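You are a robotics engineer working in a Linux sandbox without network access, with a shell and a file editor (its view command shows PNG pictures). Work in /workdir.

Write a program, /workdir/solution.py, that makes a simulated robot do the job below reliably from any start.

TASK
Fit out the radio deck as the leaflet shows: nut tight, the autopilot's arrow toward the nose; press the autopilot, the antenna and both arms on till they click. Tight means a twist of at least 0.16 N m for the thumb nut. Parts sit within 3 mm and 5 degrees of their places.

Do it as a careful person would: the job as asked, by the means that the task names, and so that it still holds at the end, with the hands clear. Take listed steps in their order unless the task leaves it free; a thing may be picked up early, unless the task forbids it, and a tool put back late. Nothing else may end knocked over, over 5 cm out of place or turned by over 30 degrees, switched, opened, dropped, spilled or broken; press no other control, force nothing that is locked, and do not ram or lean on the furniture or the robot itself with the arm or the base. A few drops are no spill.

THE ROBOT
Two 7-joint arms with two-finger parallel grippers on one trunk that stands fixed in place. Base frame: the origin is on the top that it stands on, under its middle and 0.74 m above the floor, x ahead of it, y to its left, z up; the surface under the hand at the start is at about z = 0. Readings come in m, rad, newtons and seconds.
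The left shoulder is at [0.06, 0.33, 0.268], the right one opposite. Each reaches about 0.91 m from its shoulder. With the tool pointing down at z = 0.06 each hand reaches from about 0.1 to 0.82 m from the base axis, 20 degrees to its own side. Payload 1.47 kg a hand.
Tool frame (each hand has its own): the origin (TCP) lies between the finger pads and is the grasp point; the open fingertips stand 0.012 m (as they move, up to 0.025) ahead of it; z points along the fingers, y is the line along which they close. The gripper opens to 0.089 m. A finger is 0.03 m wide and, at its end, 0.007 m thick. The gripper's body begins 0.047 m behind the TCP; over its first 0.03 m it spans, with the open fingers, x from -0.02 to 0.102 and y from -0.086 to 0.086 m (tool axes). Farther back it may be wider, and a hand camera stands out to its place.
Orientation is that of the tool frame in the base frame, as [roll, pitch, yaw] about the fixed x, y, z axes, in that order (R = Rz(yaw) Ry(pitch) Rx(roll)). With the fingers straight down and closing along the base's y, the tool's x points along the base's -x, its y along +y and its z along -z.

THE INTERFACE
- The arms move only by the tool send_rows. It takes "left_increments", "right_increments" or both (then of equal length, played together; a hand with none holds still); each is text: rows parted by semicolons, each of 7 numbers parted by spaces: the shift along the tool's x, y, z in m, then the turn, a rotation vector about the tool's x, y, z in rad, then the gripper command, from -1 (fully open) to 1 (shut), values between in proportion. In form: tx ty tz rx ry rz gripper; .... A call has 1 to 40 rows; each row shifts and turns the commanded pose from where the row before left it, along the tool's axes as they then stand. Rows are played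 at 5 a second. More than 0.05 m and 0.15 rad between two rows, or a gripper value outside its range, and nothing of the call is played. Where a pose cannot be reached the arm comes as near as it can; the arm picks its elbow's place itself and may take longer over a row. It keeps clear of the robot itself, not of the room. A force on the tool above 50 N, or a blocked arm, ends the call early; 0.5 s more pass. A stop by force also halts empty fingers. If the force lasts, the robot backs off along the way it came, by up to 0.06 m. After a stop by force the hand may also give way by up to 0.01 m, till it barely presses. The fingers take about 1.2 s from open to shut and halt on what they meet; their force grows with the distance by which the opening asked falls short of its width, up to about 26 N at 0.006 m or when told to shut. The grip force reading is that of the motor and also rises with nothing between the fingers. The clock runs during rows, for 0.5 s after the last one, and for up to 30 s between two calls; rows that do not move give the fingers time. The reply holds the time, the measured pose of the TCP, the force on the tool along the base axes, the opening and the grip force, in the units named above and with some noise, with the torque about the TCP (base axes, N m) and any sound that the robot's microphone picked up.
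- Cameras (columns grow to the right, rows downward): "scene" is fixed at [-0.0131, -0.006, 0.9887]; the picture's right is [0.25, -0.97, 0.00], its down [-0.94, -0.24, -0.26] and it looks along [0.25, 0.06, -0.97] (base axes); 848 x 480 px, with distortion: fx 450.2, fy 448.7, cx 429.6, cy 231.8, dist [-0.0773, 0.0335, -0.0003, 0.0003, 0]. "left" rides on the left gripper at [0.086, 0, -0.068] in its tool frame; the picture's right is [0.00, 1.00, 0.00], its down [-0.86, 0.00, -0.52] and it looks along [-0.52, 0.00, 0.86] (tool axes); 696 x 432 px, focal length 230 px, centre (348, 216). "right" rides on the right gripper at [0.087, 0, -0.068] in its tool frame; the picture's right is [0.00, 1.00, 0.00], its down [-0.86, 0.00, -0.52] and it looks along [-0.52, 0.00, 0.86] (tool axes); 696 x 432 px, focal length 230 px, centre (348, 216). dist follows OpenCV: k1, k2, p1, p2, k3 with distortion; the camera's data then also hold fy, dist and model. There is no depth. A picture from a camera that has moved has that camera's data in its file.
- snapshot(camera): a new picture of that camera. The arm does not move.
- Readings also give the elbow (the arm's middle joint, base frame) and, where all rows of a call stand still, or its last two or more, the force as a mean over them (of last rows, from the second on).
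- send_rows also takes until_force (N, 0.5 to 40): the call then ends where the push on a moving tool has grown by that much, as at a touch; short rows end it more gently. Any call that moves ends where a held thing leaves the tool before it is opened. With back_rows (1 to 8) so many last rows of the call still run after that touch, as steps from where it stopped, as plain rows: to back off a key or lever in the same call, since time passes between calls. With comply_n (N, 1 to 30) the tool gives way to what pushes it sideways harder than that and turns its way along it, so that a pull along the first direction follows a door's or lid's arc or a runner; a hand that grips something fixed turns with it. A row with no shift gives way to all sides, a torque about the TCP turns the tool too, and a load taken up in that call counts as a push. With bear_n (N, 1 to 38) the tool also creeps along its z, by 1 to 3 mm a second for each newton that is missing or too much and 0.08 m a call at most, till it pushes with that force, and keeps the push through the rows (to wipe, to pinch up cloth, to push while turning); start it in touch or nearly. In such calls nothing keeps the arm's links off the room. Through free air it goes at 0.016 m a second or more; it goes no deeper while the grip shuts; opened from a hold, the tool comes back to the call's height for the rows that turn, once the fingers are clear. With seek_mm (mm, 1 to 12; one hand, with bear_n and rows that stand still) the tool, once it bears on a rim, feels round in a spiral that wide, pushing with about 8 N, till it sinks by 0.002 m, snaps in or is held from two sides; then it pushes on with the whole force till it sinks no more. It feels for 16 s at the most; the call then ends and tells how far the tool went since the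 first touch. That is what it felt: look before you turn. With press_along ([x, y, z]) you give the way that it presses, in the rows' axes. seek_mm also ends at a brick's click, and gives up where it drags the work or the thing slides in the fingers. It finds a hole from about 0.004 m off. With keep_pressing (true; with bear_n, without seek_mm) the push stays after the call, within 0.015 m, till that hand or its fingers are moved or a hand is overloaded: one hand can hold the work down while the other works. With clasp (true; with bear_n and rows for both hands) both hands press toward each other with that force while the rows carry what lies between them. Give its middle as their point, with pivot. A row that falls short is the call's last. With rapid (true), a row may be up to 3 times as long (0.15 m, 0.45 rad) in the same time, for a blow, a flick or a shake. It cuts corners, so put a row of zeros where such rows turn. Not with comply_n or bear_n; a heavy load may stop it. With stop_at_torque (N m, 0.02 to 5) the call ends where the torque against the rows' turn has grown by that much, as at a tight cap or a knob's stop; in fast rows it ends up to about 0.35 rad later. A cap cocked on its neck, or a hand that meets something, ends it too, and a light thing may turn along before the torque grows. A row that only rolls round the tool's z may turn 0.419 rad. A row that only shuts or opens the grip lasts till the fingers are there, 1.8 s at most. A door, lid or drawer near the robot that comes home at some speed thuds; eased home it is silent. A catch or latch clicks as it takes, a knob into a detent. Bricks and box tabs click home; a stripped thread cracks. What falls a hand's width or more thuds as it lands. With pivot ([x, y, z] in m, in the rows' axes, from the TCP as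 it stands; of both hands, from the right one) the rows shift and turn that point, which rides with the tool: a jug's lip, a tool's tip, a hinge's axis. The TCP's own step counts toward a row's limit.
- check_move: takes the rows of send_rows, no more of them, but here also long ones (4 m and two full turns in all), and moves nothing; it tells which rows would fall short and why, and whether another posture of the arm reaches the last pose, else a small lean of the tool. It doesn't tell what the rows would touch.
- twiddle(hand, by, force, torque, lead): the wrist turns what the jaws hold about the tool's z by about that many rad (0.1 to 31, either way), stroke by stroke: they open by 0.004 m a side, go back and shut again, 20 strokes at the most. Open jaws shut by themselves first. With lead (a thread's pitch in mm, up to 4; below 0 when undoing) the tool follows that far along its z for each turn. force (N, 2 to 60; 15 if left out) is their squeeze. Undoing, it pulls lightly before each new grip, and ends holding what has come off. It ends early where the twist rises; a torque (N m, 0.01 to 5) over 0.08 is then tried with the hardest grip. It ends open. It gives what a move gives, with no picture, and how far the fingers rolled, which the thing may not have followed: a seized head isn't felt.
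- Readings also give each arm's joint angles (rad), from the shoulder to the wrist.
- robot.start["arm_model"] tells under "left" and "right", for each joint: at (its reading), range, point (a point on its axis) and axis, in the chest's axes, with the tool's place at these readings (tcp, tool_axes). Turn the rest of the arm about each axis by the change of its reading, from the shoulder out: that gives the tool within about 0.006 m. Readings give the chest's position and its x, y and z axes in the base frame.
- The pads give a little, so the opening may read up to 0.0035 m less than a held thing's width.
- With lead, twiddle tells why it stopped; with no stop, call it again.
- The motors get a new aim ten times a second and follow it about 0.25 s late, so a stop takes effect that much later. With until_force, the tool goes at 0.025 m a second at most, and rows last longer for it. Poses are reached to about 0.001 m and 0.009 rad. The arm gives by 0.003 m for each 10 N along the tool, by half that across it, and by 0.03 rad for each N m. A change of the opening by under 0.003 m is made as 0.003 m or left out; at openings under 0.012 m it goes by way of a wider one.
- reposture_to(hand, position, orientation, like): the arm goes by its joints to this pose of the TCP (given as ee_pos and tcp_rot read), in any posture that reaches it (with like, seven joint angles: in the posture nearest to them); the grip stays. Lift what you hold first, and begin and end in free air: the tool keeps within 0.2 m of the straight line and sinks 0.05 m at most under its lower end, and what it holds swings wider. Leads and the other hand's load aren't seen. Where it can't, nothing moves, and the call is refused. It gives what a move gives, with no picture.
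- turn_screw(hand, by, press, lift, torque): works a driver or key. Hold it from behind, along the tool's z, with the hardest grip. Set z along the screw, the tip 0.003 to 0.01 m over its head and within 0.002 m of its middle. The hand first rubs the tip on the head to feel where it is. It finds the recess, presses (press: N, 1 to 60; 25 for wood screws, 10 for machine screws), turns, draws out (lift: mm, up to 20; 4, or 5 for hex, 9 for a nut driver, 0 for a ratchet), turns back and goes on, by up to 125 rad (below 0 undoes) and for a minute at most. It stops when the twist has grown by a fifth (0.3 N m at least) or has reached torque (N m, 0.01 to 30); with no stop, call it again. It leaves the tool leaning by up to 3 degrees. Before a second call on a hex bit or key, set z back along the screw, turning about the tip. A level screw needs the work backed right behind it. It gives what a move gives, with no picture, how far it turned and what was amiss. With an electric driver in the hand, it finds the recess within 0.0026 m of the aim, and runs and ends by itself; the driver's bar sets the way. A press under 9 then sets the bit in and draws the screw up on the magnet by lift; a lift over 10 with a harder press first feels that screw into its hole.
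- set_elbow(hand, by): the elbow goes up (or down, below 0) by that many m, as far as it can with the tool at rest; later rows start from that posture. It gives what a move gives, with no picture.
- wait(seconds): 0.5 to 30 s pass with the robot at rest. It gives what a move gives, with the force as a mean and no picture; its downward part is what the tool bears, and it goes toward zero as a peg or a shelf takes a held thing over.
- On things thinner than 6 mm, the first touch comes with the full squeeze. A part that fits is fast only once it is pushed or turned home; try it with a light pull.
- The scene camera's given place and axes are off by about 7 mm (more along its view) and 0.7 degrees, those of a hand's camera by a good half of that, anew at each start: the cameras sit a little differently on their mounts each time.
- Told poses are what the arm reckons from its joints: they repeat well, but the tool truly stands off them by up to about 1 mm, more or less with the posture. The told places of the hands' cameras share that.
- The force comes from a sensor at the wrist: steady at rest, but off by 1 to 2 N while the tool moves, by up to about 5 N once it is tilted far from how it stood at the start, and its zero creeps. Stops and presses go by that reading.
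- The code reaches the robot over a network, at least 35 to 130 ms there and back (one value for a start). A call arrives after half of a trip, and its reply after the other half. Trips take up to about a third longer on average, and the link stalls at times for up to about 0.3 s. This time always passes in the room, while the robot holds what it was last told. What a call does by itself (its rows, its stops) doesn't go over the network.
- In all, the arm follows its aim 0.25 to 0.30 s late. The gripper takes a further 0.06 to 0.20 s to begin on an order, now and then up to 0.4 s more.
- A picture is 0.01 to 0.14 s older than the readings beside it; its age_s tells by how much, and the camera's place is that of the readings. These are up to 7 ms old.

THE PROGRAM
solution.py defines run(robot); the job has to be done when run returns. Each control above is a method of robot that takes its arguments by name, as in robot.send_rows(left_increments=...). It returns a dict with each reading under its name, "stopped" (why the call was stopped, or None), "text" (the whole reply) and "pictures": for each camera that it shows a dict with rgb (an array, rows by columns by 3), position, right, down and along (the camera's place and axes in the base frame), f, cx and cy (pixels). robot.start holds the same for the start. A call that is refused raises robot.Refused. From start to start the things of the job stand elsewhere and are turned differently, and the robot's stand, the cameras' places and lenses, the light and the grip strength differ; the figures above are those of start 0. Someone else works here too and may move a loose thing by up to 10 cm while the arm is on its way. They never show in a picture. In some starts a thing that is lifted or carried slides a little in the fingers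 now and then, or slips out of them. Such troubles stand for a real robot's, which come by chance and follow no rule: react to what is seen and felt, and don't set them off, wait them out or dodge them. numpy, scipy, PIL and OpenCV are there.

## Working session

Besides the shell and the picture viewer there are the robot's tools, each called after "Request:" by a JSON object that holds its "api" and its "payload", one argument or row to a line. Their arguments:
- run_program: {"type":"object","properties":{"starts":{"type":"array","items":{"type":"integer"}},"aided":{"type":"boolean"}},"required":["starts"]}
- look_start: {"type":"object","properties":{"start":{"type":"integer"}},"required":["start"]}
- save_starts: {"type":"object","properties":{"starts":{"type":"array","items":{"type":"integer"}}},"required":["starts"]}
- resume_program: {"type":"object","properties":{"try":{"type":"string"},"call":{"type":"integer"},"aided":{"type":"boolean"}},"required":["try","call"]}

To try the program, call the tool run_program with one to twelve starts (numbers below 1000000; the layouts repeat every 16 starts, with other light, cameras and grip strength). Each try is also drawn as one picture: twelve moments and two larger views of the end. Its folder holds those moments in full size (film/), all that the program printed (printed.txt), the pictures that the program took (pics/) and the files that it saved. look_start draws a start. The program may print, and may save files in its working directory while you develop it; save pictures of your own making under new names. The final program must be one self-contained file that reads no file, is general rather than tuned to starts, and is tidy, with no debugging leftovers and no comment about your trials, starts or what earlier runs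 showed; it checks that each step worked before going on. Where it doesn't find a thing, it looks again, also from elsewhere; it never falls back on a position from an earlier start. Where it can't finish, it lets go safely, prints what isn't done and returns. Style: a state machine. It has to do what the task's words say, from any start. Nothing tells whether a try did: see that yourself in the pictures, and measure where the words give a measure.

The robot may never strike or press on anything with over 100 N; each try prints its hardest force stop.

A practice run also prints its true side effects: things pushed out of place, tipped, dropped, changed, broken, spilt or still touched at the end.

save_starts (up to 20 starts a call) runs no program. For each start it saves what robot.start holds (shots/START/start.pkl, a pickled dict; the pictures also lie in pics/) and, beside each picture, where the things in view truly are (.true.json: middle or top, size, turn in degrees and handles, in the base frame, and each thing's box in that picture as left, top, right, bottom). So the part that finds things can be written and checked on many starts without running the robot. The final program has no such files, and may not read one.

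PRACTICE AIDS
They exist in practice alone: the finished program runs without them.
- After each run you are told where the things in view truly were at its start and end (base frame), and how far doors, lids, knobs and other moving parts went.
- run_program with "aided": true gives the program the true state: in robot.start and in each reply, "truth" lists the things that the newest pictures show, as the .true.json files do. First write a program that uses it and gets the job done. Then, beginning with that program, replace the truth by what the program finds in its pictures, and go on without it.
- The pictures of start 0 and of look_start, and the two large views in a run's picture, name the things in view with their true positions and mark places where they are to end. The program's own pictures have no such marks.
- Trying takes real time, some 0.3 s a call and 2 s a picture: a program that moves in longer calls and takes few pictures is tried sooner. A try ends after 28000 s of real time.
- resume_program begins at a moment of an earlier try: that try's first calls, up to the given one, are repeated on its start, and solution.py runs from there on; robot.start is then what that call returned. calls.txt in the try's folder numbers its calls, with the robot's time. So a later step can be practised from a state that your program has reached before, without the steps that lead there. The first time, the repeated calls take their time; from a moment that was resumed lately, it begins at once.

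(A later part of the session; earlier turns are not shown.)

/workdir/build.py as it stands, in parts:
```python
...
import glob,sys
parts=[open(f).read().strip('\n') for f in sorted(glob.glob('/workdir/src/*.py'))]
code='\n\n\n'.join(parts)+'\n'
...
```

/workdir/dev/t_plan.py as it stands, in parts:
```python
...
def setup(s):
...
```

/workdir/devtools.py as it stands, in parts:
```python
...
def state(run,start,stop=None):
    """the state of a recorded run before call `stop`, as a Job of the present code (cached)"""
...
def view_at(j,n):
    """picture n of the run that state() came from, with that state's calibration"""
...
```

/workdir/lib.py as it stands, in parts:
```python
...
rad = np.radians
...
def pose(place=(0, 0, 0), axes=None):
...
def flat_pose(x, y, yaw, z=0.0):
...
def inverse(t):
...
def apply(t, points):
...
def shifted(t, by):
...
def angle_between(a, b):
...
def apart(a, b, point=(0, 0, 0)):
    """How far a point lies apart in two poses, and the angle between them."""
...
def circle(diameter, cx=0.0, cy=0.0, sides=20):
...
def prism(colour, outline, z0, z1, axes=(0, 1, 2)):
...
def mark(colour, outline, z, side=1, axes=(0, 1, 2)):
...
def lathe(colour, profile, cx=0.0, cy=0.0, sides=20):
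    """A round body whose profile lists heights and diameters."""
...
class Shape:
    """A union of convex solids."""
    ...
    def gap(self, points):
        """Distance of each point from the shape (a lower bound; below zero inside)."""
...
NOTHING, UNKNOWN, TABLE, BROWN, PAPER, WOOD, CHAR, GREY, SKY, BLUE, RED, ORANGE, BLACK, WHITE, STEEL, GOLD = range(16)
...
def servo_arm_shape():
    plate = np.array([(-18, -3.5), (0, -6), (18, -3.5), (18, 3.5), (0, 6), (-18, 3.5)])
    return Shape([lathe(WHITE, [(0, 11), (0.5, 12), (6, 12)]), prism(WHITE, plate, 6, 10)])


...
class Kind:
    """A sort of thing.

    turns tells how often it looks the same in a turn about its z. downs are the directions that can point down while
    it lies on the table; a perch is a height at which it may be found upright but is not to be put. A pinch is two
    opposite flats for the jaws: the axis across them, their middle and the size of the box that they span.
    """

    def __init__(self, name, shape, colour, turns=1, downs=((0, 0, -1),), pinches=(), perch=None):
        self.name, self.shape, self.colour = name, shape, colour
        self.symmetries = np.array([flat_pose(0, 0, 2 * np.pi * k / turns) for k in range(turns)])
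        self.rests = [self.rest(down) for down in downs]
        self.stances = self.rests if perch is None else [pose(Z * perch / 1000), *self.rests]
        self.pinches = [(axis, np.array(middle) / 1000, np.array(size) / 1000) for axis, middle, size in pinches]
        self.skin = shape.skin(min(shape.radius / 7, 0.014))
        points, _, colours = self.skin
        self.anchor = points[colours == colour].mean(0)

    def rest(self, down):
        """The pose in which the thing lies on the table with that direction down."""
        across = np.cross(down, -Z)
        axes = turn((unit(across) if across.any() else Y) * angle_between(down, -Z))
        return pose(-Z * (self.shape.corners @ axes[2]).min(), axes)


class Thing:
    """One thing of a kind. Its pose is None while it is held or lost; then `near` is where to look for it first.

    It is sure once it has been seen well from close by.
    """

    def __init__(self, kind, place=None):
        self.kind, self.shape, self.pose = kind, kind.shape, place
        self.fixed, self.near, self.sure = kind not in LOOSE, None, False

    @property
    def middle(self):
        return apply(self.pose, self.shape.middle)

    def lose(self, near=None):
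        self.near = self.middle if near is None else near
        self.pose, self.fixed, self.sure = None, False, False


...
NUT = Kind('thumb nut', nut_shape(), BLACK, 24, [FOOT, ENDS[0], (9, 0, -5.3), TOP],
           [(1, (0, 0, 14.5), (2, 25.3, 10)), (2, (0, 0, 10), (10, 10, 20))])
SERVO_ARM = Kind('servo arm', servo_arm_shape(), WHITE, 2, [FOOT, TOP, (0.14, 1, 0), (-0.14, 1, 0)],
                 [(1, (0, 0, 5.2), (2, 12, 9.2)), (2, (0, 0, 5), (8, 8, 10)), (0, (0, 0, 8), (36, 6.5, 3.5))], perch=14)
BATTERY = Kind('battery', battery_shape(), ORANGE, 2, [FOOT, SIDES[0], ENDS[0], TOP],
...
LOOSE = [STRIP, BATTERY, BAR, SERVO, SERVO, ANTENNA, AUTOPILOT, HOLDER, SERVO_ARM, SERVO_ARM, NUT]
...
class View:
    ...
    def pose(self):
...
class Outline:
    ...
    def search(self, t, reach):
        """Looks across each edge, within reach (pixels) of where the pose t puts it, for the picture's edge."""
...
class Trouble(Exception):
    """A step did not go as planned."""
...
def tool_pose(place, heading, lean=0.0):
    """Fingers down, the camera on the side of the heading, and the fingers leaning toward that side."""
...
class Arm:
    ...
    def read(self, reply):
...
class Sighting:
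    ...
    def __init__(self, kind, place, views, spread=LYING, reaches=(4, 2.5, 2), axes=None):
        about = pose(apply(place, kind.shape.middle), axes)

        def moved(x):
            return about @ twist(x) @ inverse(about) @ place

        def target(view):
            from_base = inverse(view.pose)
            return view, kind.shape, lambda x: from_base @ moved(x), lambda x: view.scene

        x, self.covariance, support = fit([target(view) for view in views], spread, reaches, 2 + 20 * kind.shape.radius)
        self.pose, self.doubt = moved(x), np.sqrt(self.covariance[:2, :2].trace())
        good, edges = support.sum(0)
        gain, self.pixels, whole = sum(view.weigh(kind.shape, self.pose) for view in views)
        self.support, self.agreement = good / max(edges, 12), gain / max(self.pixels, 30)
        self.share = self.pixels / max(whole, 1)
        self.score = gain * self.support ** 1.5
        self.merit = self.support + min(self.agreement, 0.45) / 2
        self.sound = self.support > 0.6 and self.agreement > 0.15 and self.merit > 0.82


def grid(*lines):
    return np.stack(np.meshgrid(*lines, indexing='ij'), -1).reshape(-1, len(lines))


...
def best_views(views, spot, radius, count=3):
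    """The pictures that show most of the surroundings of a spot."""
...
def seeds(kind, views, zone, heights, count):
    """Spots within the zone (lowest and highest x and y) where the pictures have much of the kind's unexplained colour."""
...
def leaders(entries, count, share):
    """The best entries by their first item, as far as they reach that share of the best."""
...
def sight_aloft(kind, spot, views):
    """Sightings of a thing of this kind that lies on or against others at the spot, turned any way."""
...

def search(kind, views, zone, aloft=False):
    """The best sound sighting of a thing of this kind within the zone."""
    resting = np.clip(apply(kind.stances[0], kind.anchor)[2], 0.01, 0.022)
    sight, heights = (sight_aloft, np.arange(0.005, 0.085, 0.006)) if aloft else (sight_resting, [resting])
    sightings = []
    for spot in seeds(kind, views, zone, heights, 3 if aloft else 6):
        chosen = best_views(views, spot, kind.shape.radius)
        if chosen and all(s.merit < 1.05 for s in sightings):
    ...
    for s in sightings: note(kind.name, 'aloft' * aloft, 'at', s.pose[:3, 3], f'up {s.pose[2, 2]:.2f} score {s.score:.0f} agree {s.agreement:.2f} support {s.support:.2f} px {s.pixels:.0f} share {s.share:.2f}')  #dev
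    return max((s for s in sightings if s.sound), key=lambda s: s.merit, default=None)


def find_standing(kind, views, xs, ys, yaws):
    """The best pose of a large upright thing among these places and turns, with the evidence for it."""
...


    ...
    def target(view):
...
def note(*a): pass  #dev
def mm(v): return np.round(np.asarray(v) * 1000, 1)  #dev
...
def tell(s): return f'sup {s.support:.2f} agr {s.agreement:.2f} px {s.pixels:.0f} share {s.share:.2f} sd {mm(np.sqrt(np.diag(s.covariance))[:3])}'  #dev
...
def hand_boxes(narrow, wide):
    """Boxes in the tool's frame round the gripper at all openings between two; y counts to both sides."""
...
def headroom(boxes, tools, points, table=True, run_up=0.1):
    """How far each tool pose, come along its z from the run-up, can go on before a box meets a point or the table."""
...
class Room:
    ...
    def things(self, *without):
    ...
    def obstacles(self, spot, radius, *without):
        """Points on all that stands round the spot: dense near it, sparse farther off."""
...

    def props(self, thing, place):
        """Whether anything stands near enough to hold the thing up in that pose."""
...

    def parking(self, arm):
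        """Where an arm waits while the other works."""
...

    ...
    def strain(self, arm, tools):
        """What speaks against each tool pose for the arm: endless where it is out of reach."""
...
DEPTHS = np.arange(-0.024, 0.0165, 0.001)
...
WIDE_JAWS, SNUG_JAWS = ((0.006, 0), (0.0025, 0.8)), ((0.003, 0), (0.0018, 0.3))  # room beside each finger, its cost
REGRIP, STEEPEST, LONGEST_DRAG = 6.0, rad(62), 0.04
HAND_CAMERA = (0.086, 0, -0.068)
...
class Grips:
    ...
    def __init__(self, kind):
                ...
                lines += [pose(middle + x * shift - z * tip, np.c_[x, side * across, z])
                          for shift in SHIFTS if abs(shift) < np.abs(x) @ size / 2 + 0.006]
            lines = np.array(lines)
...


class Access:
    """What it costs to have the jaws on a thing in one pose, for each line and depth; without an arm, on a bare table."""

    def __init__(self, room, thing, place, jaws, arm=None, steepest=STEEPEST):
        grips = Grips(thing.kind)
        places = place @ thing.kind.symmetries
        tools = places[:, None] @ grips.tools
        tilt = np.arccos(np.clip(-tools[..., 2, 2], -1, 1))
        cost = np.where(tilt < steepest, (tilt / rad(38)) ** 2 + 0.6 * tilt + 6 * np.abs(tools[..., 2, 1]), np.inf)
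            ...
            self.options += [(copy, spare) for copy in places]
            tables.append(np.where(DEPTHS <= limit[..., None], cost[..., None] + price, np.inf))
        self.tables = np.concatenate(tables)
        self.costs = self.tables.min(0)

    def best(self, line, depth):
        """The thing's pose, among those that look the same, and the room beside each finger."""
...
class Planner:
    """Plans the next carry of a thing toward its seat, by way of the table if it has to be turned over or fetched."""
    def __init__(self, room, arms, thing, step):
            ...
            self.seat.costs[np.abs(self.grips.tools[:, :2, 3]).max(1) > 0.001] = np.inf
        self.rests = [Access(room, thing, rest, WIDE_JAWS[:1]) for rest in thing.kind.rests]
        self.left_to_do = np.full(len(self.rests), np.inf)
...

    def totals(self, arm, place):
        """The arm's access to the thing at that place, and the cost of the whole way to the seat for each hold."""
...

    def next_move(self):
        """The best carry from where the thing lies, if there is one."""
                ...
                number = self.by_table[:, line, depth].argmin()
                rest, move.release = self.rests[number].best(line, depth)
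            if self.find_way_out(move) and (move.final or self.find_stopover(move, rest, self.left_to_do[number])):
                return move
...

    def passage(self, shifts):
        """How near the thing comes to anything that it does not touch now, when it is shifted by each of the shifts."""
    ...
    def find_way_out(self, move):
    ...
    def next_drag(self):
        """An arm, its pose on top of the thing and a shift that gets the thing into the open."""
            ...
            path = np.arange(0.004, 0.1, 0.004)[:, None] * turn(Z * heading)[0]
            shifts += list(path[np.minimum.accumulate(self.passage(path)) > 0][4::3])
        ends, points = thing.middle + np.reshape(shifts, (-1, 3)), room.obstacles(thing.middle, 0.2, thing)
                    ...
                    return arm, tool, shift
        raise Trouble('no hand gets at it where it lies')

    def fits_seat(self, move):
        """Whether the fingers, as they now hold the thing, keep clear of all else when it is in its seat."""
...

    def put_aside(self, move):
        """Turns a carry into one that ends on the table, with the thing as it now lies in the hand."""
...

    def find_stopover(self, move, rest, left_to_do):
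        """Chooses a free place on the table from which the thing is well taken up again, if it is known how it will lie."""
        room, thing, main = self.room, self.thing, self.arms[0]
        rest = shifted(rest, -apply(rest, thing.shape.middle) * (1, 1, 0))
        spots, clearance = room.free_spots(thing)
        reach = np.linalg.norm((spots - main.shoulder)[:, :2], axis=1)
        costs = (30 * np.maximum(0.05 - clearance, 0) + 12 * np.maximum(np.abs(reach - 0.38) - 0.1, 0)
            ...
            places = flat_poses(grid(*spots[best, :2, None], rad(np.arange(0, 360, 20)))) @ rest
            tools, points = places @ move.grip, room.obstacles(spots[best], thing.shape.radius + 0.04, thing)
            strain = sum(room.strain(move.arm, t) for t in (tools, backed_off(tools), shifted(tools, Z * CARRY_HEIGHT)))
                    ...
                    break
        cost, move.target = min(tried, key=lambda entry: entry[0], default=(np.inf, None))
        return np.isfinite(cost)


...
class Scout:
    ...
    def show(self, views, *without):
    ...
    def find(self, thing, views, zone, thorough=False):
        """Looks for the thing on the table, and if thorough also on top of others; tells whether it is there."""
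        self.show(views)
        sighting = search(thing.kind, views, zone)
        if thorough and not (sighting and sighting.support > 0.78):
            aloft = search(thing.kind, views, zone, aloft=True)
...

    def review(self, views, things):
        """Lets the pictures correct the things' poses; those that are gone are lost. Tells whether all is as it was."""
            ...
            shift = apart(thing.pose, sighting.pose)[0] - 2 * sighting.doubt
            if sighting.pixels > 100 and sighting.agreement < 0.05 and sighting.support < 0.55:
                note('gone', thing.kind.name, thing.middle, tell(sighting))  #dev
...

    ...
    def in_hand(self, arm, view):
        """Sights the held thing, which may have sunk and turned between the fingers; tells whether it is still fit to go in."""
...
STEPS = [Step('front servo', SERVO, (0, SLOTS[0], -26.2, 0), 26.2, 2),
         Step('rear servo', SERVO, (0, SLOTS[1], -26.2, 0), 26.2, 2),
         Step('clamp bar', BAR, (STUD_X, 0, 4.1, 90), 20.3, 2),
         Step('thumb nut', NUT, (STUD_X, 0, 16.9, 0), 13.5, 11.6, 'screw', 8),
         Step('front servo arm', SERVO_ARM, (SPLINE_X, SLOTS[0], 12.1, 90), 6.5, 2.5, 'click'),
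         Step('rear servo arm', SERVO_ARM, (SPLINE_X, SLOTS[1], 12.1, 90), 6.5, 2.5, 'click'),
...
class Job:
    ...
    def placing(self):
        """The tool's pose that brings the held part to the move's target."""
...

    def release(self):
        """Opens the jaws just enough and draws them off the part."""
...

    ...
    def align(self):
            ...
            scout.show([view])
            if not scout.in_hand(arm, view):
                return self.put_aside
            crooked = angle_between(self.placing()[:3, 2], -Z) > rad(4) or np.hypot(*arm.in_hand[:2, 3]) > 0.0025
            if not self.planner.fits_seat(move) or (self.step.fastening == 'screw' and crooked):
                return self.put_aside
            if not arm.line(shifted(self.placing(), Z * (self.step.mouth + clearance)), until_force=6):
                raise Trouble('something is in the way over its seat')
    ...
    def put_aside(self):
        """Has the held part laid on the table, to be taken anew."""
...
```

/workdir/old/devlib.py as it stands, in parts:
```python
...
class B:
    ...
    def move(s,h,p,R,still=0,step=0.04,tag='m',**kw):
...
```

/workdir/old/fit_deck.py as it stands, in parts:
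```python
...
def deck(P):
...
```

View /workdir/view/p.png

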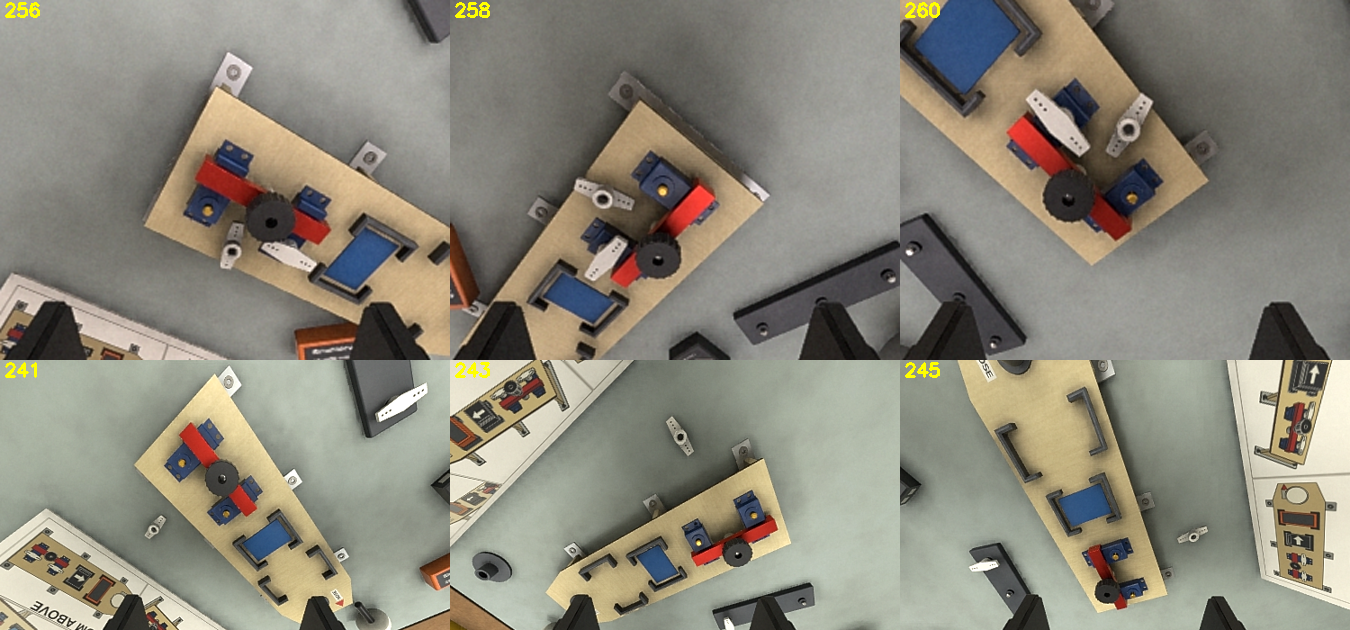

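```bash
cd /workdir; X="  loose\|deck \[\|height\|in hand\|hover\|fitted\|support 0.[0-4]" W=140 ./ev 22 15 STEP 70; echo; X="  loose\|deck \[\|height\|in hand\|fitted\|support 0.[0-4]" W=140 ./ev 22 2 "DROP front servo" 26
```

```text
22: ==== STEP front servo
22: move left 2.3 final tip [ 6.   0.  28.4] z [ 0.  0. -1.] 0.02 0.006 0.003 [0. 0. 0.]
25: moved peg strip [ 3.8  0.7 -0. ] [-0.   0.   0.2] sup 1.00 agr 0.61 px 4412 share 0.86 sd [0.4 0.2 0.4]
25: move left 2.2 final tip [ 6.   0.  28.4] z [ 0.  0. -1.] 0.02 0.006 0.003 [0. 0. 0.]
35: TROUBLE the servo slipped out of the fingers
42: moved peg strip [-2.3  0.2  0.9] [-0.  0. -0.] sup 0.95 agr 0.59 px 17455 share 0.85 sd [0.1 0.2 0.2]
42: servo  at [0.1552 0.0327 0.0002] up 1.00 score 2307 agree 0.57 support 0.91 px 4611 share 1.00
42: move left 2.0 final tip [ 6.   0.  28.4] z [ 0.  0. -1.] 0.02 0.006 0.003 [0. 0. 0.]
62: ==== STEP rear servo
62: move left 2.2 final tip [ 6.   0.  28.4] z [ 0.  0. -1.] 0.02 0.006 0.003 [0. 0. 0.]
73: DROP rear servo [0.3637 0.0966 0.    ]
73: TROUBLE dropped on purpose
80: servo  at [0.5125 0.1266 0.0108] up -0.00 score 4421 agree 0.63 support 0.87 px 8662 share 1.00
80: move left 21.0 [ 0.3456 -0.0328  0.01  ] tip [ 0.  -8.  27.4] z [ 0. -1.  0.] 0.054 0.006 0.006 [0. 0. 0.]
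102: servo  at [ 0.3457 -0.0343  0.0103] up -0.00 score 3132 agree 0.63 support 0.94 px 5418 share 1.00
102: move left 14.7 [ 0.28 -0.09  0.  ] tip [ 0.   0.4 20.8] z [ 0.    -0.866 -0.5  ] 0.054 0.006 0.006 [0. 0. 0.]
111: TROUBLE the servo slipped out of the fingers
119: servo  at [ 0.3428 -0.0266  0.0107] up -0.00 score 3010 agree 0.63 support 0.92 px 5426 share 1.00
119: move left 14.6 [ 0.28 -0.09  0.  ] tip [ 0.  -0.5 20.3] z [ 0.    -0.866 -0.5  ] 0.054 0.006 0.006 [0. 0. 0.]
141: gone antenna holder [0.4527 0.3846 0.01  ] sup 0.08 agr 0.01 px 105 share 0.11 sd [2.7 5.6 0.4]
141: servo  at [ 0.2799 -0.0903  0.0004] up 1.00 score 2430 agree 0.57 support 0.94 px 4647 share 1.00
147: antenna holder  at [0.4527 0.3844 0.0006] up 1.00 score 2905 agree 0.57 support 1.00 px 5058 share 1.00
147: move left 1.9 final tip [ 6.   0.  28.4] z [ 0.  0. -1.] 0.02 0.006 0.003 [0. 0. 0.]
169: ==== STEP clamp bar
169: move left 1.4 final tip [-3.9  0.   6.3] z [-0.2588  0.     -0.9659] 0.013 0.006 0.003 [0. 0. 0.]
189: ==== STEP thumb nut
189: move left 0.2 final tip [0.  0.  8.5] z [ 0.  0. -1.] 0.0253 0.006 0.003 [0. 0. 0.]
212: ==== STEP front servo arm
212: move left 1.3 final tip [3.  0.  6.2] z [ 0.  0. -1.] 0.012 0.006 0.003 [0. 0. 0.]
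223: DROP front servo arm [0.3619 0.0934 0.    ]
223: TROUBLE dropped on purpose
230: servo arm  at [0.3218 0.055  0.006 ] up -0.00 score 14 agree 0.30 support 0.67 px 88 share 0.11
230: servo arm aloft at [0.3626 0.0923 0.0715] up 1.00 score 997 agree 0.54 support 0.95 px 1993 share 1.00
230: move left 1.7 final tip [3.  0.  6.2] z [ 0.  0. -1.] 0.012 0.006 0.003 [0. 0. 0.]
251: ==== STEP rear servo arm
251: move left 1.3 final tip [-3.   0.   6.2] z [ 0.  0. -1.] 0.012 0.006 0.003 [0. 0. 0.]
274: ==== STEP battery
274: move left 0.8 final tip [0. 0. 7.] z [ 0.  0. -1.] 0.034 0.006 0.003 [0. 0. 0.]
285: DROP battery [0.3364 0.1968 0.    ]
285: TROUBLE dropped on purpose
292: battery  at [0.2633 0.1622 0.0006] up 1.00 score 3196 agree 0.45 support 0.89 px 8488 share 1.00
292: move left 1.1 final tip [ 0.  0. 10.] z [ 0.  0. -1.] 0.034 0.006 0.003 [0. 0. 0.]
312: ==== STEP autopilot
312: move left 0.9 final tip [0.  0.  5.5] z [ 0.  0. -1.] 0.036 0.006 0.003 [0. 0. 0.]
334: ==== STEP antenna
334: move left 9.0 [ 0.2654 -0.1192  0.0042] tip [ 2.9  0.  49.1] z [ 0.9659  0.     -0.2588] 0.042 0.006 0.006 [0. 0. 0.]
356: antenna  at [ 0.2664 -0.1214  0.0047] up 0.35 score 1946 agree 0.58 support 0.92 px 3749 share 1.00
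356: move left 2.9 final tip [-1.4  0.  44.2] z [-0.7071  0.     -0.7071] 0.042 0.006 0.003 [0. 0. 0.]
368: DROP antenna [0.3736 0.3066 0.    ]
368: TROUBLE dropped on purpose
375: antenna aloft at [0.3727 0.3062 0.0347] up 1.00 score 2902 agree 0.36 support 0.99 px 8026 share 1.00
375: move left 0.2 final tip [ 0.   0.  44.9] z [ 0.  0. -1.] 0.042 0.006 0.003 [0. 0. 0.]
404: cpu 69.3

33: DROP front servo [0.3153 0.1469 0.    ]
33: TROUBLE dropped on purpose
40: gone thumb nut [0.3869 0.2575 0.01  ] sup 0.19 agr -0.99 px 1807 share 0.66 sd [0.8 0.9 0.4]
40: servo  at [0.4368 0.2746 0.0101] up 0.00 score 2091 agree 0.57 support 0.95 px 3996 share 1.00
40: thumb nut  at [0.212  0.2218 0.02  ] up -1.00 score 87 agree 0.21 support 0.59 px 907 share 0.49
40: thumb nut aloft at [0.3308 0.2768 0.0832] up 0.04 score 64 agree 0.18 support 0.86 px 456 share 0.51
40: thumb nut aloft at [ 0.2049  0.2173 -0.0034] up 0.47 score 145 agree 0.25 support 0.76 px 864 share 0.50
40: thumb nut aloft at [0.321  0.3171 0.0563] up 0.70 score 65 agree 0.21 support 0.83 px 396 share 0.57
40: move right 25.1 [ 0.2406 -0.0788  0.01  ] tip [ 0.  -0.4 34.1] z [0.    0.866 0.5  ] 0.054 0.006 0.006 [0. 0. 0.]
47: calibrated right [-2.0313  4.2687  3.443  -4.6952  8.2232 -6.9412  1.0178 -0.5568  0.5024] [[601 650 595]
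47:  [606 672 608]]
50: hover [ 0.6 -0.7  0. ] [-0.   0.  -0.3] sup 0.95 agr 0.52 px 2058 share 1.00 sd [0.2 0.2 0.4]
52: hover [0.1 0.3 0.1] [-0.  0.  0.] sup 0.91 agr 0.45 px 4088 share 1.00 sd [0.1 0.1 0.4]
69: servo  at [ 0.2411 -0.0802  0.0102] up 0.00 score 2793 agree 0.54 support 0.95 px 5583 share 1.00
69: move left 14.7 [ 0.24 -0.09  0.  ] tip [ 0.  -0.4 20.8] z [ 0.     0.866 -0.5  ] 0.054 0.006 0.006 [0. 0. 0.]
74: hover [-0.4  0.2 -0.1] [ 0.   0.  -0.1] sup 0.93 agr 0.55 px 2915 share 1.00 sd [0.3 0.2 0.3]
75: TROUBLE the hand met something on its way down
83: gone thumb nut [0.324  0.2841 0.0837] sup 0.27 agr -0.57 px 848 share 0.67 sd [1.  2.2 0.4]
83: servo  at [ 0.2418 -0.0276  0.01  ] up -0.00 score 2861 agree 0.56 support 0.94 px 5594 share 1.00
83: thumb nut aloft at [ 0.4005 -0.1806  0.0746] up 0.73 score 113 agree 0.14 support 0.54 px 1991 share 1.00
89: thumb nut  at [0.3737 0.3997 0.0064] up 0.51 score 1084 agree 0.52 support 0.91 px 2375 share 0.99
89: move left 14.7 [ 0.24 -0.09  0.  ] tip [ 0.  -0.4 20.8] z [ 0.     0.866 -0.5  ] 0.054 0.006 0.006 [0. 0. 0.]
92: hover [ 0.5 -0.  -0.1] [ 0.   0.  -0.2] sup 0.98 agr 0.55 px 2959 share 1.00 sd [0.3 0.2 0.3]
94: hover [-0.5  0.4  0.1] [ 0.   0.  -0.1] sup 0.96 agr 0.50 px 4104 share 1.00 sd [0.3 0.2 0.2]
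113: servo  at [ 0.2394 -0.0904 -0.    ] up 1.00 score 2559 agree 0.57 support 0.96 px 4769 share 1.00
113: move left 2.3 final tip [ 6.   0.  28.4] z [ 0.  0. -1.] 0.02 0.006 0.003 [0. 0. 0.]
```

```bash
cd /workdir; cat > edit.py <<'E'
def sub(p,a,b,n=1):
    p='/workdir/src/'+p+'.py'; s=open(p).read(); assert s.count(a)>=1,(p,a[:60]); open(p,'w').write(s.replace(a,b) if n==0 else s.replace(a,b,n))
def span(p,a,b,new):
    p='/workdir/src/'+p+'.py'; s=open(p).read(); i=s.index(a); j=s.index(b,i+1) if b else len(s); open(p,'w').write(s[:i]+new+s[j:])
E
python3 - <<'E'
from edit import *
span('g_find',"        self.merit = self.support","\n\ndef grid",'''        self.merit = self.support + min(self.agreement, 0.45) / 2 - max(0.7 - self.share, 0) / 2
        self.sound = self.support > 0.6 and self.agreement > 0.15 and self.share > 0.3 and self.merit > 0.82
''')
sub('g_find','''    """The best sound sighting of a thing of this kind within the zone."""''','''    """The sound sightings of a thing of this kind within the zone."""''')
sub('g_find',"    return max((s for s in sightings if s.sound), key=lambda s: s.merit, default=None)\n","    return [s for s in sightings if s.sound]\n")
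span('j_eyes',"        sighting = search(thing.kind, views, zone)\n","    def review(",'''        found = [(s.merit, s) for s in search(thing.kind, views, zone)]
        if thorough and all(s.merit < 0.98 for _, s in found):
            found += [(s.merit - 0.1, s) for s in search(thing.kind, views, zone, aloft=True)
                      if s.agreement > 0.22 and s.share > 0.55 and self.room.props(thing, s.pose)]
        found = [(merit - 0.3 * any(apart(s.pose, place)[0] < 0.02 for place in thing.dead_ends), s) for merit, s in found]
        if found:
            thing.pose, thing.near = max(found, key=lambda entry: entry[0])[1].pose, None
        return bool(found)

''')
sub('j_eyes',"if sighting.pixels > 100 and sighting.agreement","if sighting.pixels > 100 and sighting.share > 0.25 and sighting.agreement")
sub('c_things',"    It is sure once it has been seen well from close by.\n","    It is sure once it has been seen well from close by. Its dead ends are poses in which no hand got at it.\n")
sub('c_things',"self.fixed, self.near, self.sure = kind not in LOOSE, None, False","self.fixed, self.near, self.sure, self.dead_ends = kind not in LOOSE, None, False, []")
sub('i_plan',"        raise Trouble('no hand gets at it where it lies')\n","        thing.dead_ends.append(thing.pose)\n        thing.lose()\n        raise Trouble('no hand gets at it where it lies')\n")
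span('i_plan',"    def fits_seat(","    def put_aside(",'''    def fits_seat(self, move, seat):
        """Whether the fingers, as they now hold the thing, keep clear of all else when it is in its seat."""
        tool = seat @ inverse(move.arm.in_hand)
        points = self.room.obstacles(seat[:3, 3], self.thing.shape.radius + 0.04, self.thing)
        boxes = hand_boxes(move.width, move.width + 2 * SNUG_JAWS[-1][0]) + np.array([(1, 0, 0), (-1, -1, 0)]) / 1000
        return headroom(boxes, tool[None], points)[0] > -0.001 and np.isfinite(self.room.strain(move.arm, tool[None])[0])

''')
sub('k_job','''            if not scout.in_hand(arm, view):
                return self.put_aside
            crooked = angle_between(self.placing()[:3, 2], -Z) > rad(4) or np.hypot(*arm.in_hand[:2, 3]) > 0.0025
            if not self.planner.fits_seat(move) or (self.step.fastening == 'screw' and crooked):
                return self.put_aside
''','''            if not (scout.in_hand(arm, view) and self.fit_to_go_in(room.deck.pose @ seat)):
                note('unfit')  #dev
                room.failures.append((arm, move.target @ move.grip))
                return self.put_aside
''')
sub('k_job','''    def release(self):''','''    def fit_to_go_in(self, seat):
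        """Whether the part can go into its seat as it lies in the hand; the nut has to lie on the tool's axis."""
        crooked = angle_between(self.placing()[:3, 2], -Z) > rad(4) or np.hypot(*self.arm.in_hand[:2, 3]) > 0.0025
        return self.planner.fits_seat(self.move, seat) and not (self.step.fastening == 'screw' and crooked)

    def release(self):''')
E
./py build.py; cat > /tmp/a.py <<'E'
from devtools import *
lib.note=lambda *a:None
for s,n,calls in ((0,261,(256,258,260)),(12,246,(241,243,245))):
    j=state(22,s,n); V=[view_at(j,k) for k in calls]; th=j.thing; th.lose(V[0].tool[:3,3]*(1,1,0))
    t=time.time(); print(j.scout.find(th,V,th.near[:2]+[[-.16],[.16]],True),th.pose[:3,3],th.pose[2,2],time.time()-t)
    for k in range(5):
        p=Planner(j.room,j.arms,th,j.step); m=p.next_move()
        if not m: print('drag',p.next_drag()[2]); break
        print(m.arm.name,round(m.cost,1),m.width,m.final,m.target[:3,3],m.target[2,2].round(2),'tilt',np.degrees(np.arccos(-m.tool[2,2])).round(),np.degrees(np.arccos(-(m.target@m.grip)[2,2])).round()); th.pose=m.target
        if m.final: break
E
./py /tmp/a.py
```

```text
True [0.3428 0.0449 0.0306] 0.9249139310285441 1.5375192165374756Traceback (most recent call last):
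  File "/tmp/a.py", line 8, in <module>
    if not m: print('drag',p.next_drag()[2]); break
                           ~~~~~~~~~~~^^
  File "/workdir/lib.py", line 1398, in next_drag
    raise Trouble('no hand gets at it where it lies')
lib.Trouble: no hand gets at it where it lies
```

```bash
cd /workdir; cat > /tmp/a.py <<'E'
from devtools import *
lib.note=lambda *a:None
j=state(22,0,261); V=[view_at(j,k) for k in (256,258,260)]; th=j.thing; th.lose(V[0].tool[:3,3]*(1,1,0)); j.scout.show(V)
sp=seeds(th.kind,V,th.near[:2]+[[-.16],[.16]],np.arange(0.005,0.085,0.006),3); print(sp)
S=sight_aloft(th.kind,sp[0],V)
def pen(p): return mm(min(t.shape.gap(apply(inverse(t.pose)@p,th.shape.cloud)).min() for t in j.room.things(th)))
for s in S: print(mm(s.pose[:3,3]),round(s.pose[2,2],2),round(s.score),tell(s)[:45],pen(s.pose))
E
./py /tmp/a.py
```

```text
[[ 0.345   0.0416  0.041 ]
 [ 0.401  -0.1444  0.083 ]
 [ 0.473  -0.1444  0.083 ]]
[344.1  42.2  44.4] -1.0 342 sup 0.81 agr 0.33 px 1400 share 1.00 sd [0.2  -0.4
[342.5  47.9  39.9] 0.12 197 sup 0.67 agr 0.32 px 1129 share 1.00 sd [0.3  -0.4
[342.8  47.   40.5] -0.17 172 sup 0.73 agr 0.25 px 1102 share 1.00 sd [0.3  -2.3
[342.7  47.3  42.2] -0.72 271 sup 0.78 agr 0.29 px 1347 share 1.00 sd [0.2  -2.3
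[342.8  44.9  30.6] 0.92 371 sup 0.93 agr 0.30 px 1399 share 1.00 sd [0.2  -2.3
[345.3  40.7  45.5] -0.97 329 sup 0.83 agr 0.31 px 1408 share 1.00 sd [0.2  -1.3
[343.9  40.   30. ] 0.97 304 sup 0.82 agr 0.29 px 1389 share 1.00 sd [0.2  -2.3
[342.8  48.5  37.7] -0.22 226 sup 0.78 agr 0.31 px 1070 share 1.00 sd [0.3  -2.3
[344.3  39.6  45.5] -0.94 287 sup 0.77 agr 0.30 px 1423 share 1.00 sd [0.2  -1.0
[344.9  38.   30.7] 0.85 313 sup 0.89 agr 0.27 px 1402 share 1.00 sd [0.2  -2.2
[342.3  48.   34.1] 0.54 241 sup 0.74 agr 0.28 px 1365 share 1.00 sd [0.2  -2.3
[341.8  42.5  33.4] 0.92 202 sup 0.74 agr 0.23 px 1354 share 1.00 sd [0.3  -2.3
```

```bash
cd /workdir; python3 - <<'E'
from edit import *
sub('c_things',"    return Shape([lathe(WHITE, [(0, 11), (0.5, 12), (6, 12)]), prism(WHITE, plate, 6, 10)])",
"    return Shape([lathe(WHITE, [(0, 11), (0.5, 12), (6, 12)]), prism(WHITE, plate, 6, 10), mark(CHAR, circle(5.6, sides=12), 0, -1)])")
span('g_find',"def search(kind","def find_standing(",'''def search(kind, views, zone, odds=None):
    """The sound sightings of a thing of this kind within the zone: on the table, or given the odds of a pose, aloft."""
    resting = np.clip(apply(kind.stances[0], kind.anchor)[2], 0.01, 0.022)
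    sight, heights = (sight_aloft, np.arange(0.005, 0.085, 0.006)) if odds else (sight_resting, [resting])
    sightings = []
    for spot in seeds(kind, views, zone, heights, 3 if odds else 6):
        chosen = best_views(views, spot, kind.shape.radius)
        if chosen and all(s.merit < 1.05 for s in sightings):
            candidates = [(s.score * (odds(s.pose) if odds else 1), s) for s in sight(kind, spot, chosen)]
            sightings += [s for _, s in leaders(candidates, 1, 0)]
    for s in sightings: note(kind.name, 'aloft' * bool(odds), 'at', s.pose[:3, 3], f'up {s.pose[2, 2]:.2f} score {s.score:.0f} agree {s.agreement:.2f} support {s.support:.2f} px {s.pixels:.0f} share {s.share:.2f}')  #dev
    return [s for s in sightings if s.sound]


''')
sub('j_eyes','''            found += [(s.merit - 0.1, s) for s in search(thing.kind, views, zone, aloft=True)
                      if s.agreement > 0.22 and s.share > 0.55 and self.room.props(thing, s.pose)]
''','''            aloft = search(thing.kind, views, zone, functools.partial(self.room.odds, thing))
            found += [(s.merit - 0.1, s) for s in aloft if s.agreement > 0.22 and s.share > 0.55]
''')
span('h_room',"    def props(","    def parking(",'''    def odds(self, thing, place):
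        """How likely the thing is to lie so off the table: not at all in free air, and little if sunk into others."""
        cloud = apply(place, thing.shape.cloud)
        gaps = np.min([other.shape.gap(apply(inverse(other.pose), cloud)) for other in self.things(thing)], 0)
        sunk = ((gaps < -0.001) | (cloud[:, 2] < -0.001)).mean()
        return max(1 - 4 * sunk, 0.2) * (gaps.min() < 0.004)

''')
E
./py build.py; cat > /tmp/a.py <<'E'
from devtools import *
lib.note=print
for s,n,calls in ((0,261,(256,258,260)),(12,246,(241,243,245))):
    j=state(22,s,n); V=[view_at(j,k) for k in calls]; th=j.thing; th.lose(V[0].tool[:3,3]*(1,1,0))
    t=time.time(); print(j.scout.find(th,V,th.near[:2]+[[-.16],[.16]],True),th.pose[:3,3],th.pose[2,2],time.time()-t)
    for k in range(5):
        p=Planner(j.room,j.arms,th,j.step); m=p.next_move()
        if not m: print('drag',p.next_drag()[2]); break
        print(m.arm.name,round(m.cost,1),m.width,m.final,m.target[:3,3],m.target[2,2].round(2),'tilt',np.degrees(np.arccos(-m.tool[2,2])).round(),np.degrees(np.arccos(-(m.target@m.grip)[2,2])).round()); th.pose=m.target
        if m.final: break
E
./py /tmp/a.py
```

```text
servo arm  at [ 0.2663 -0.01    0.006 ] up -0.00 score 24 agree 0.14 support 0.93 px 190 share 0.23
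servo arm aloft at [0.3442 0.042  0.0445] up -1.00 score 417 agree 0.38 support 0.86 px 1401 share 1.00
True [0.3442 0.042  0.0445] -0.9997530500842977 2.4221601486206055Traceback (most recent call last):
  File "/tmp/a.py", line 8, in <module>
    if not m: print('drag',p.next_drag()[2]); break
                           ~~~~~~~~~~~^^
  File "/workdir/lib.py", line 1401, in next_drag
    raise Trouble('no hand gets at it where it lies')
lib.Trouble: no hand gets at it where it lies
```

```bash
cd /workdir; python3 - <<'E'
from edit import *
sub('i_plan',"self.passage(path)) > 0]","self.passage(path + Z * 0.002)) > 0]")
E
./py build.py; ./py /tmp/a.py
```

```text
servo arm  at [ 0.2663 -0.01    0.006 ] up -0.00 score 24 agree 0.14 support 0.93 px 190 share 0.23
servo arm aloft at [0.3442 0.042  0.0445] up -1.00 score 417 agree 0.38 support 0.86 px 1401 share 1.00
True [0.3442 0.042  0.0445] -0.9997530500842977 2.572969675064087
drag [0.04 0.   0.  ]
servo arm  at [0.4602 0.0907 0.0101] up -1.00 score 430 agree 0.46 support 0.86 px 1171 share 1.00
True [0.4602 0.0907 0.0101] -0.9999999988114026 0.4853782653808594
drag [0.0052 0.0193 0.    ]
```

```bash
cd /workdir; cat > /tmp/a.py <<'E'
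from devtools import *
lib.note=lambda *a:None
j=state(22,12,246); V=[view_at(j,k) for k in (241,243,245)]; th=j.thing; th.lose(V[0].tool[:3,3]*(1,1,0))
j.scout.find(th,V,th.near[:2]+[[-.16],[.16]],True)
p=Planner(j.room,j.arms,th,j.step); print(p.left_to_do, [np.isfinite(r.costs+p.grips.costs).any(1).sum() for r in p.rests])
for a in j.arms:
    acc,tot=p.totals(a,th.pose); print(np.isfinite(acc.costs).any(1).sum(),tot.min())
print(len(p.ways_out))
for st in STEPS[1:]:
    t=next(t for t in j.room.loose if t.kind is st.kind); fx=t.pose; t.pose=None
    p=Planner(j.room,j.arms,t,st); print(st.name,p.left_to_do.round(1)); t.pose=fx
E
./py /tmp/a.py
```

```text
[1.299   inf   inf   inf] [np.int64(52), np.int64(18), np.int64(70), np.int64(70)]
100 inf
100 inf
6
rear servo [inf inf inf inf inf inf]
clamp bar [17.3 32.5 19.5 36.7]
thumb nut [ 0.2 11.2  8.2  inf]
front servo arm [1.3 inf inf inf]
rear servo arm [1.3 inf inf inf]
battery [ 0.4  8.   4.8 15.9]
autopilot [ 0.9  7.6  7.7  5.2  4.9 16.4]
antenna [ 3.8  2.5 14.8]
```

```bash
cd /workdir; python3 - <<'E'
from edit import *
span('c_things','''    turns tells how often''','''        self.symmetries''','''    turns tells how often it looks the same in a turn about its z. downs are the directions that can point down while
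    it lies on the table; let go with one of the tips pointing down, it topples onto its foot. A perch is a height at
    which it may be found upright but is not to be put. A pinch is two opposite flats for the jaws: the axis across
    them, their middle and the size of the box that they span.
    """

    def __init__(self, name, shape, colour, turns=1, downs=((0, 0, -1),), pinches=(), perch=None, tips=()):
        self.name, self.shape, self.colour = name, shape, colour
''')
sub('c_things',"        self.rests = [self.rest(down) for down in downs]\n","        self.rests, self.tips = ([self.rest(down) for down in directions] for directions in (downs, tips))\n")
sub('c_things',"(2, (0, 0, 10), (10, 10, 20))])","(2, (0, 0, 10), (10, 10, 20)), (1, (0, 0, 4.5), (2, 14, 8))])")
sub('c_things',"(0, (0, 0, 8), (36, 6.5, 3.5))], perch=14)","(0, (0, 0, 8), (36, 6.5, 3.5))], perch=14,\n                 tips=[(0, 0.27, -1), (0, 0.5, -1), (1, 0, -0.27), (1, 0, -0.03)])")
sub('i_plan',"np.abs(x) @ size / 2 + 0.006]","np.abs(x) @ size / 2 + 0.0105]")
sub('i_plan','''    """What it costs to have the jaws on a thing in one pose, for each line and depth; without an arm, on a bare table."""

    def __init__(self, room, thing, place, jaws, arm=None, steepest=STEEPEST):
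''','''    """What it costs to have the jaws on a thing in one pose, for each line and depth; without an arm, on a bare table.

    With a fall, the thing may be let go up to that high where the fingers would meet the table first.
    """

    def __init__(self, room, thing, place, jaws, arm=None, steepest=STEEPEST, fall=0.0):
''')
sub('i_plan','''            tables.append(np.where(DEPTHS <= limit[..., None], cost[..., None] + price, np.inf))
''','''            lack = np.maximum(DEPTHS - limit[..., None], 0) * np.abs(np.cos(tilt))[..., None]
            tables.append(np.where(lack <= fall, cost[..., None] + price + 2 * (lack > 0) + 250 * lack, np.inf))
''')
span('i_plan',"        self.rests = [Access(room, thing, rest, WIDE_JAWS[:1])","    def totals(",'''        rests, tips = thing.kind.rests, thing.kind.tips
        takings = [Access(room, thing, rest, WIDE_JAWS[:1]).costs + self.grips.costs for rest in rests]
        self.landings = [Access(room, thing, rest, WIDE_JAWS[:1], fall=LONGEST_FALL) for rest in rests + tips]
        self.left_to_do = np.full(len(rests + tips), np.inf)
        for _ in range(5):
            self.by_table = np.array([rest.costs + REGRIP + cost for rest, cost in zip(self.landings, self.left_to_do)])
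            onward = np.minimum(self.by_table.min(0), self.seat.costs)
            self.left_to_do[:len(rests)] = [(taking + onward).min() for taking in takings]
            self.left_to_do[len(rests):] = [self.left_to_do[0] + 3 * angle_between(tip[2, :3], Z) ** 4 for tip in tips]

''')
sub('i_plan',"REGRIP, STEEPEST, LONGEST_DRAG = 6.0, rad(62), 0.04","REGRIP, STEEPEST, LONGEST_DRAG, LONGEST_FALL = 6.0, rad(62), 0.04, 0.016")
sub('i_plan',"                rest, move.release = self.rests[number].best(line, depth)\n            if self.find_way_out(move) and (move.final or self.find_stopover(move, rest, self.left_to_do[number])):",
"""                rest, move.release = self.landings[number].best(line, depth)
                left_to_do = self.left_to_do[number] if number < len(self.thing.kind.rests) else None
            if self.find_way_out(move) and (move.final or self.find_stopover(move, rest, left_to_do)):""")
sub('i_plan','''        rest = shifted(rest, -apply(rest, thing.shape.middle) * (1, 1, 0))
        spots,''','''        rest = shifted(rest, -apply(rest, thing.shape.middle) * (1, 1, 0))
        fall = Z * self.fall(move, rest)
        spots,''')
sub('i_plan',"            tools, points = places @ move.grip, room.obstacles(spots[best]","            tools, points = shifted(places @ move.grip, fall), room.obstacles(spots[best]")
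sub('i_plan','''        cost, move.target = min(tried, key=lambda entry: entry[0], default=(np.inf, None))
        return np.isfinite(cost)''','''        cost, place = min(tried, key=lambda entry: entry[0], default=(np.inf, rest))
        move.target = shifted(place, fall)
        return np.isfinite(cost)''')
span('i_plan',"    def put_aside(","    def find_stopover(",'''    @staticmethod
    def fall(move, place):
        """How high over that place the thing is when the hand meets the table."""
        tool = place @ move.grip
        return max(headroom(hand_boxes(move.width, move.width + 2 * move.release), tool[None], [])[0] * tool[2, 2], 0)

    def put_aside(self, move):
        """Turns a carry into one that ends on the table: on one of the thing's sides, or else as it hangs in the hand."""
        move.grip, move.final, move.release = inverse(move.arm.in_hand), False, WIDE_JAWS[0][0]
        choices = []
        for rest, left_to_do in zip(self.thing.kind.rests, self.left_to_do):
            for place in rest @ self.thing.kind.symmetries:
                lean, fall = 1 + (place @ move.grip)[2, 2], self.fall(move, place)
                if lean < 1 - np.cos(STEEPEST) and fall < LONGEST_FALL:
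                    choices.append((left_to_do + 6 * lean + 600 * fall, place, left_to_do))
        hanging = tool_pose((0, 0, 0), 0) @ move.arm.in_hand
        hanging = shifted(hanging, -Z * apply(hanging, self.thing.shape.corners)[:, 2].min())
        choices = [*sorted(choices, key=lambda entry: entry[0])[:4], (None, hanging, None)]
        return any(self.find_stopover(move, place, left_to_do) for _, place, left_to_do in choices)

''')
E
./py build.py; cat > dev/t_flip.py <<'E'
from devtools import *
from dev.t_plan import setup,desc
lib.note=lambda *a:None
A,room,V=setup(2)
for st in STEPS:
    th=next(t for t in room.loose if t.kind is st.kind and not t.fixed); seat=room.deck.pose@st.seat
    if not st.name.startswith('rear'):
      for i,rest in enumerate(th.kind.rests[1:],1):
        th.pose=flat_pose(0.3,-0.03,0.5)@rest; out=[]; t0=time.time()
        if st is STEPS[0]: th.pose=flat_pose(0.2,-0.1,0.5)@rest
        for k in range(6):
            m=Planner(room,A,th,st).next_move()
            if not m: out.append('NONE'); break
            low=apply(m.target,th.shape.corners)[:,2].min()
            t=m.tool; g=m.target@m.grip
            out.append(f"c{m.cost:.0f} w{m.width*1000:.0f} {np.degrees(np.arccos(-t[2,2].clip(-1,1))):.0f}>{np.degrees(np.arccos(-g[2,2].clip(-1,1))):.0f}"+('' if m.final else f" up{m.target[2,2]:.2f} fall{low*1000:.0f}"))
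            if m.final: break
            th.pose=shifted(m.target,-Z*low)
            if min(abs(r[2,2]-m.target[2,2]) for r in th.kind.rests)>0.01: th.pose=flat_pose(*m.target[:2,3],0.3)
        print(f'{st.name[:12]:12s} rest{i} {time.time()-t0:.0f}s',' | '.join(out))
    th.pose=seat; th.fixed=True
E
./py dev/t_flip.py
```

```text
front servo  rest1 1s c17 w54 30>60 up1.00 fall0 | c2 w20 0>0
front servo  rest2 1s c15 w54 30>60 up1.00 fall0 | c3 w20 0>0
front servo  rest3 1s c11 w20 44>30 up1.00 fall0 | c2 w20 0>0
front servo  rest4 1s c12 w20 1>1 up0.27 fall0 | c7 w20 59>15
front servo  rest5 1s c22 w20 2>2 up-0.95 fall0 | c16 w20 28>61 up0.27 fall0 | c7 w20 59>15
clamp bar    rest1 2s c18 w7 30>60 up0.00 fall0 | c5 w13 60>30
clamp bar    rest2 1s c11 w13 0>0 up0.00 fall0 | c5 w13 60>30
clamp bar    rest3 2s c27 w13 45>45 up0.00 fall0 | c11 w13 0>0 up0.00 fall0 | c5 w13 60>30
thumb nut    rest1 4s c12 w25 30>60 up1.00 fall0 | c0 w25 0>0
thumb nut    rest2 3s c9 w25 30>30 up1.00 fall0 | c0 w25 0>0
thumb nut    rest3 8s c28 w25 30>60 up0.00 fall13 | c12 w25 30>60 up1.00 fall0 | c0 w25 0>0
front servo  rest1 1s c34 w12 30>62 up0.03 fall7 | c1 w12 0>0
front servo  rest2 3s c28 w10 52>33 up0.26 fall2 | c1 w12 0>0
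front servo  rest3 1s c27 w10 52>33 up0.26 fall2 | c1 w12 0>0
battery      rest1 1s c15 w70 0>0 up0.00 fall0 | c10 w70 60>30
battery      rest2 1s c11 w34 0>0 up0.00 fall0 | c6 w34 60>30
battery      rest3 1s c16 w34 30>60 up0.00 fall0 | c6 w34 60>30
autopilot    rest1 1s c15 w50 0>0 up0.00 fall0 | c9 w50 60>30
autopilot    rest2 1s c15 w50 30>60 up1.00 fall0 | c1 w36 0>0
autopilot    rest3 1s c15 w36 30>60 up1.00 fall0 | c1 w36 0>0
autopilot    rest4 1s c11 w36 0>0 up0.00 fall0 | c6 w36 60>30
autopilot    rest5 1s c17 w36 30>60 up0.00 fall0 | c6 w36 60>30
antenna      rest1 1s c3 w42 25>45
antenna      rest2 5s c15 w42 30>60 up0.00 fall0 | c4 w42 45>45
```

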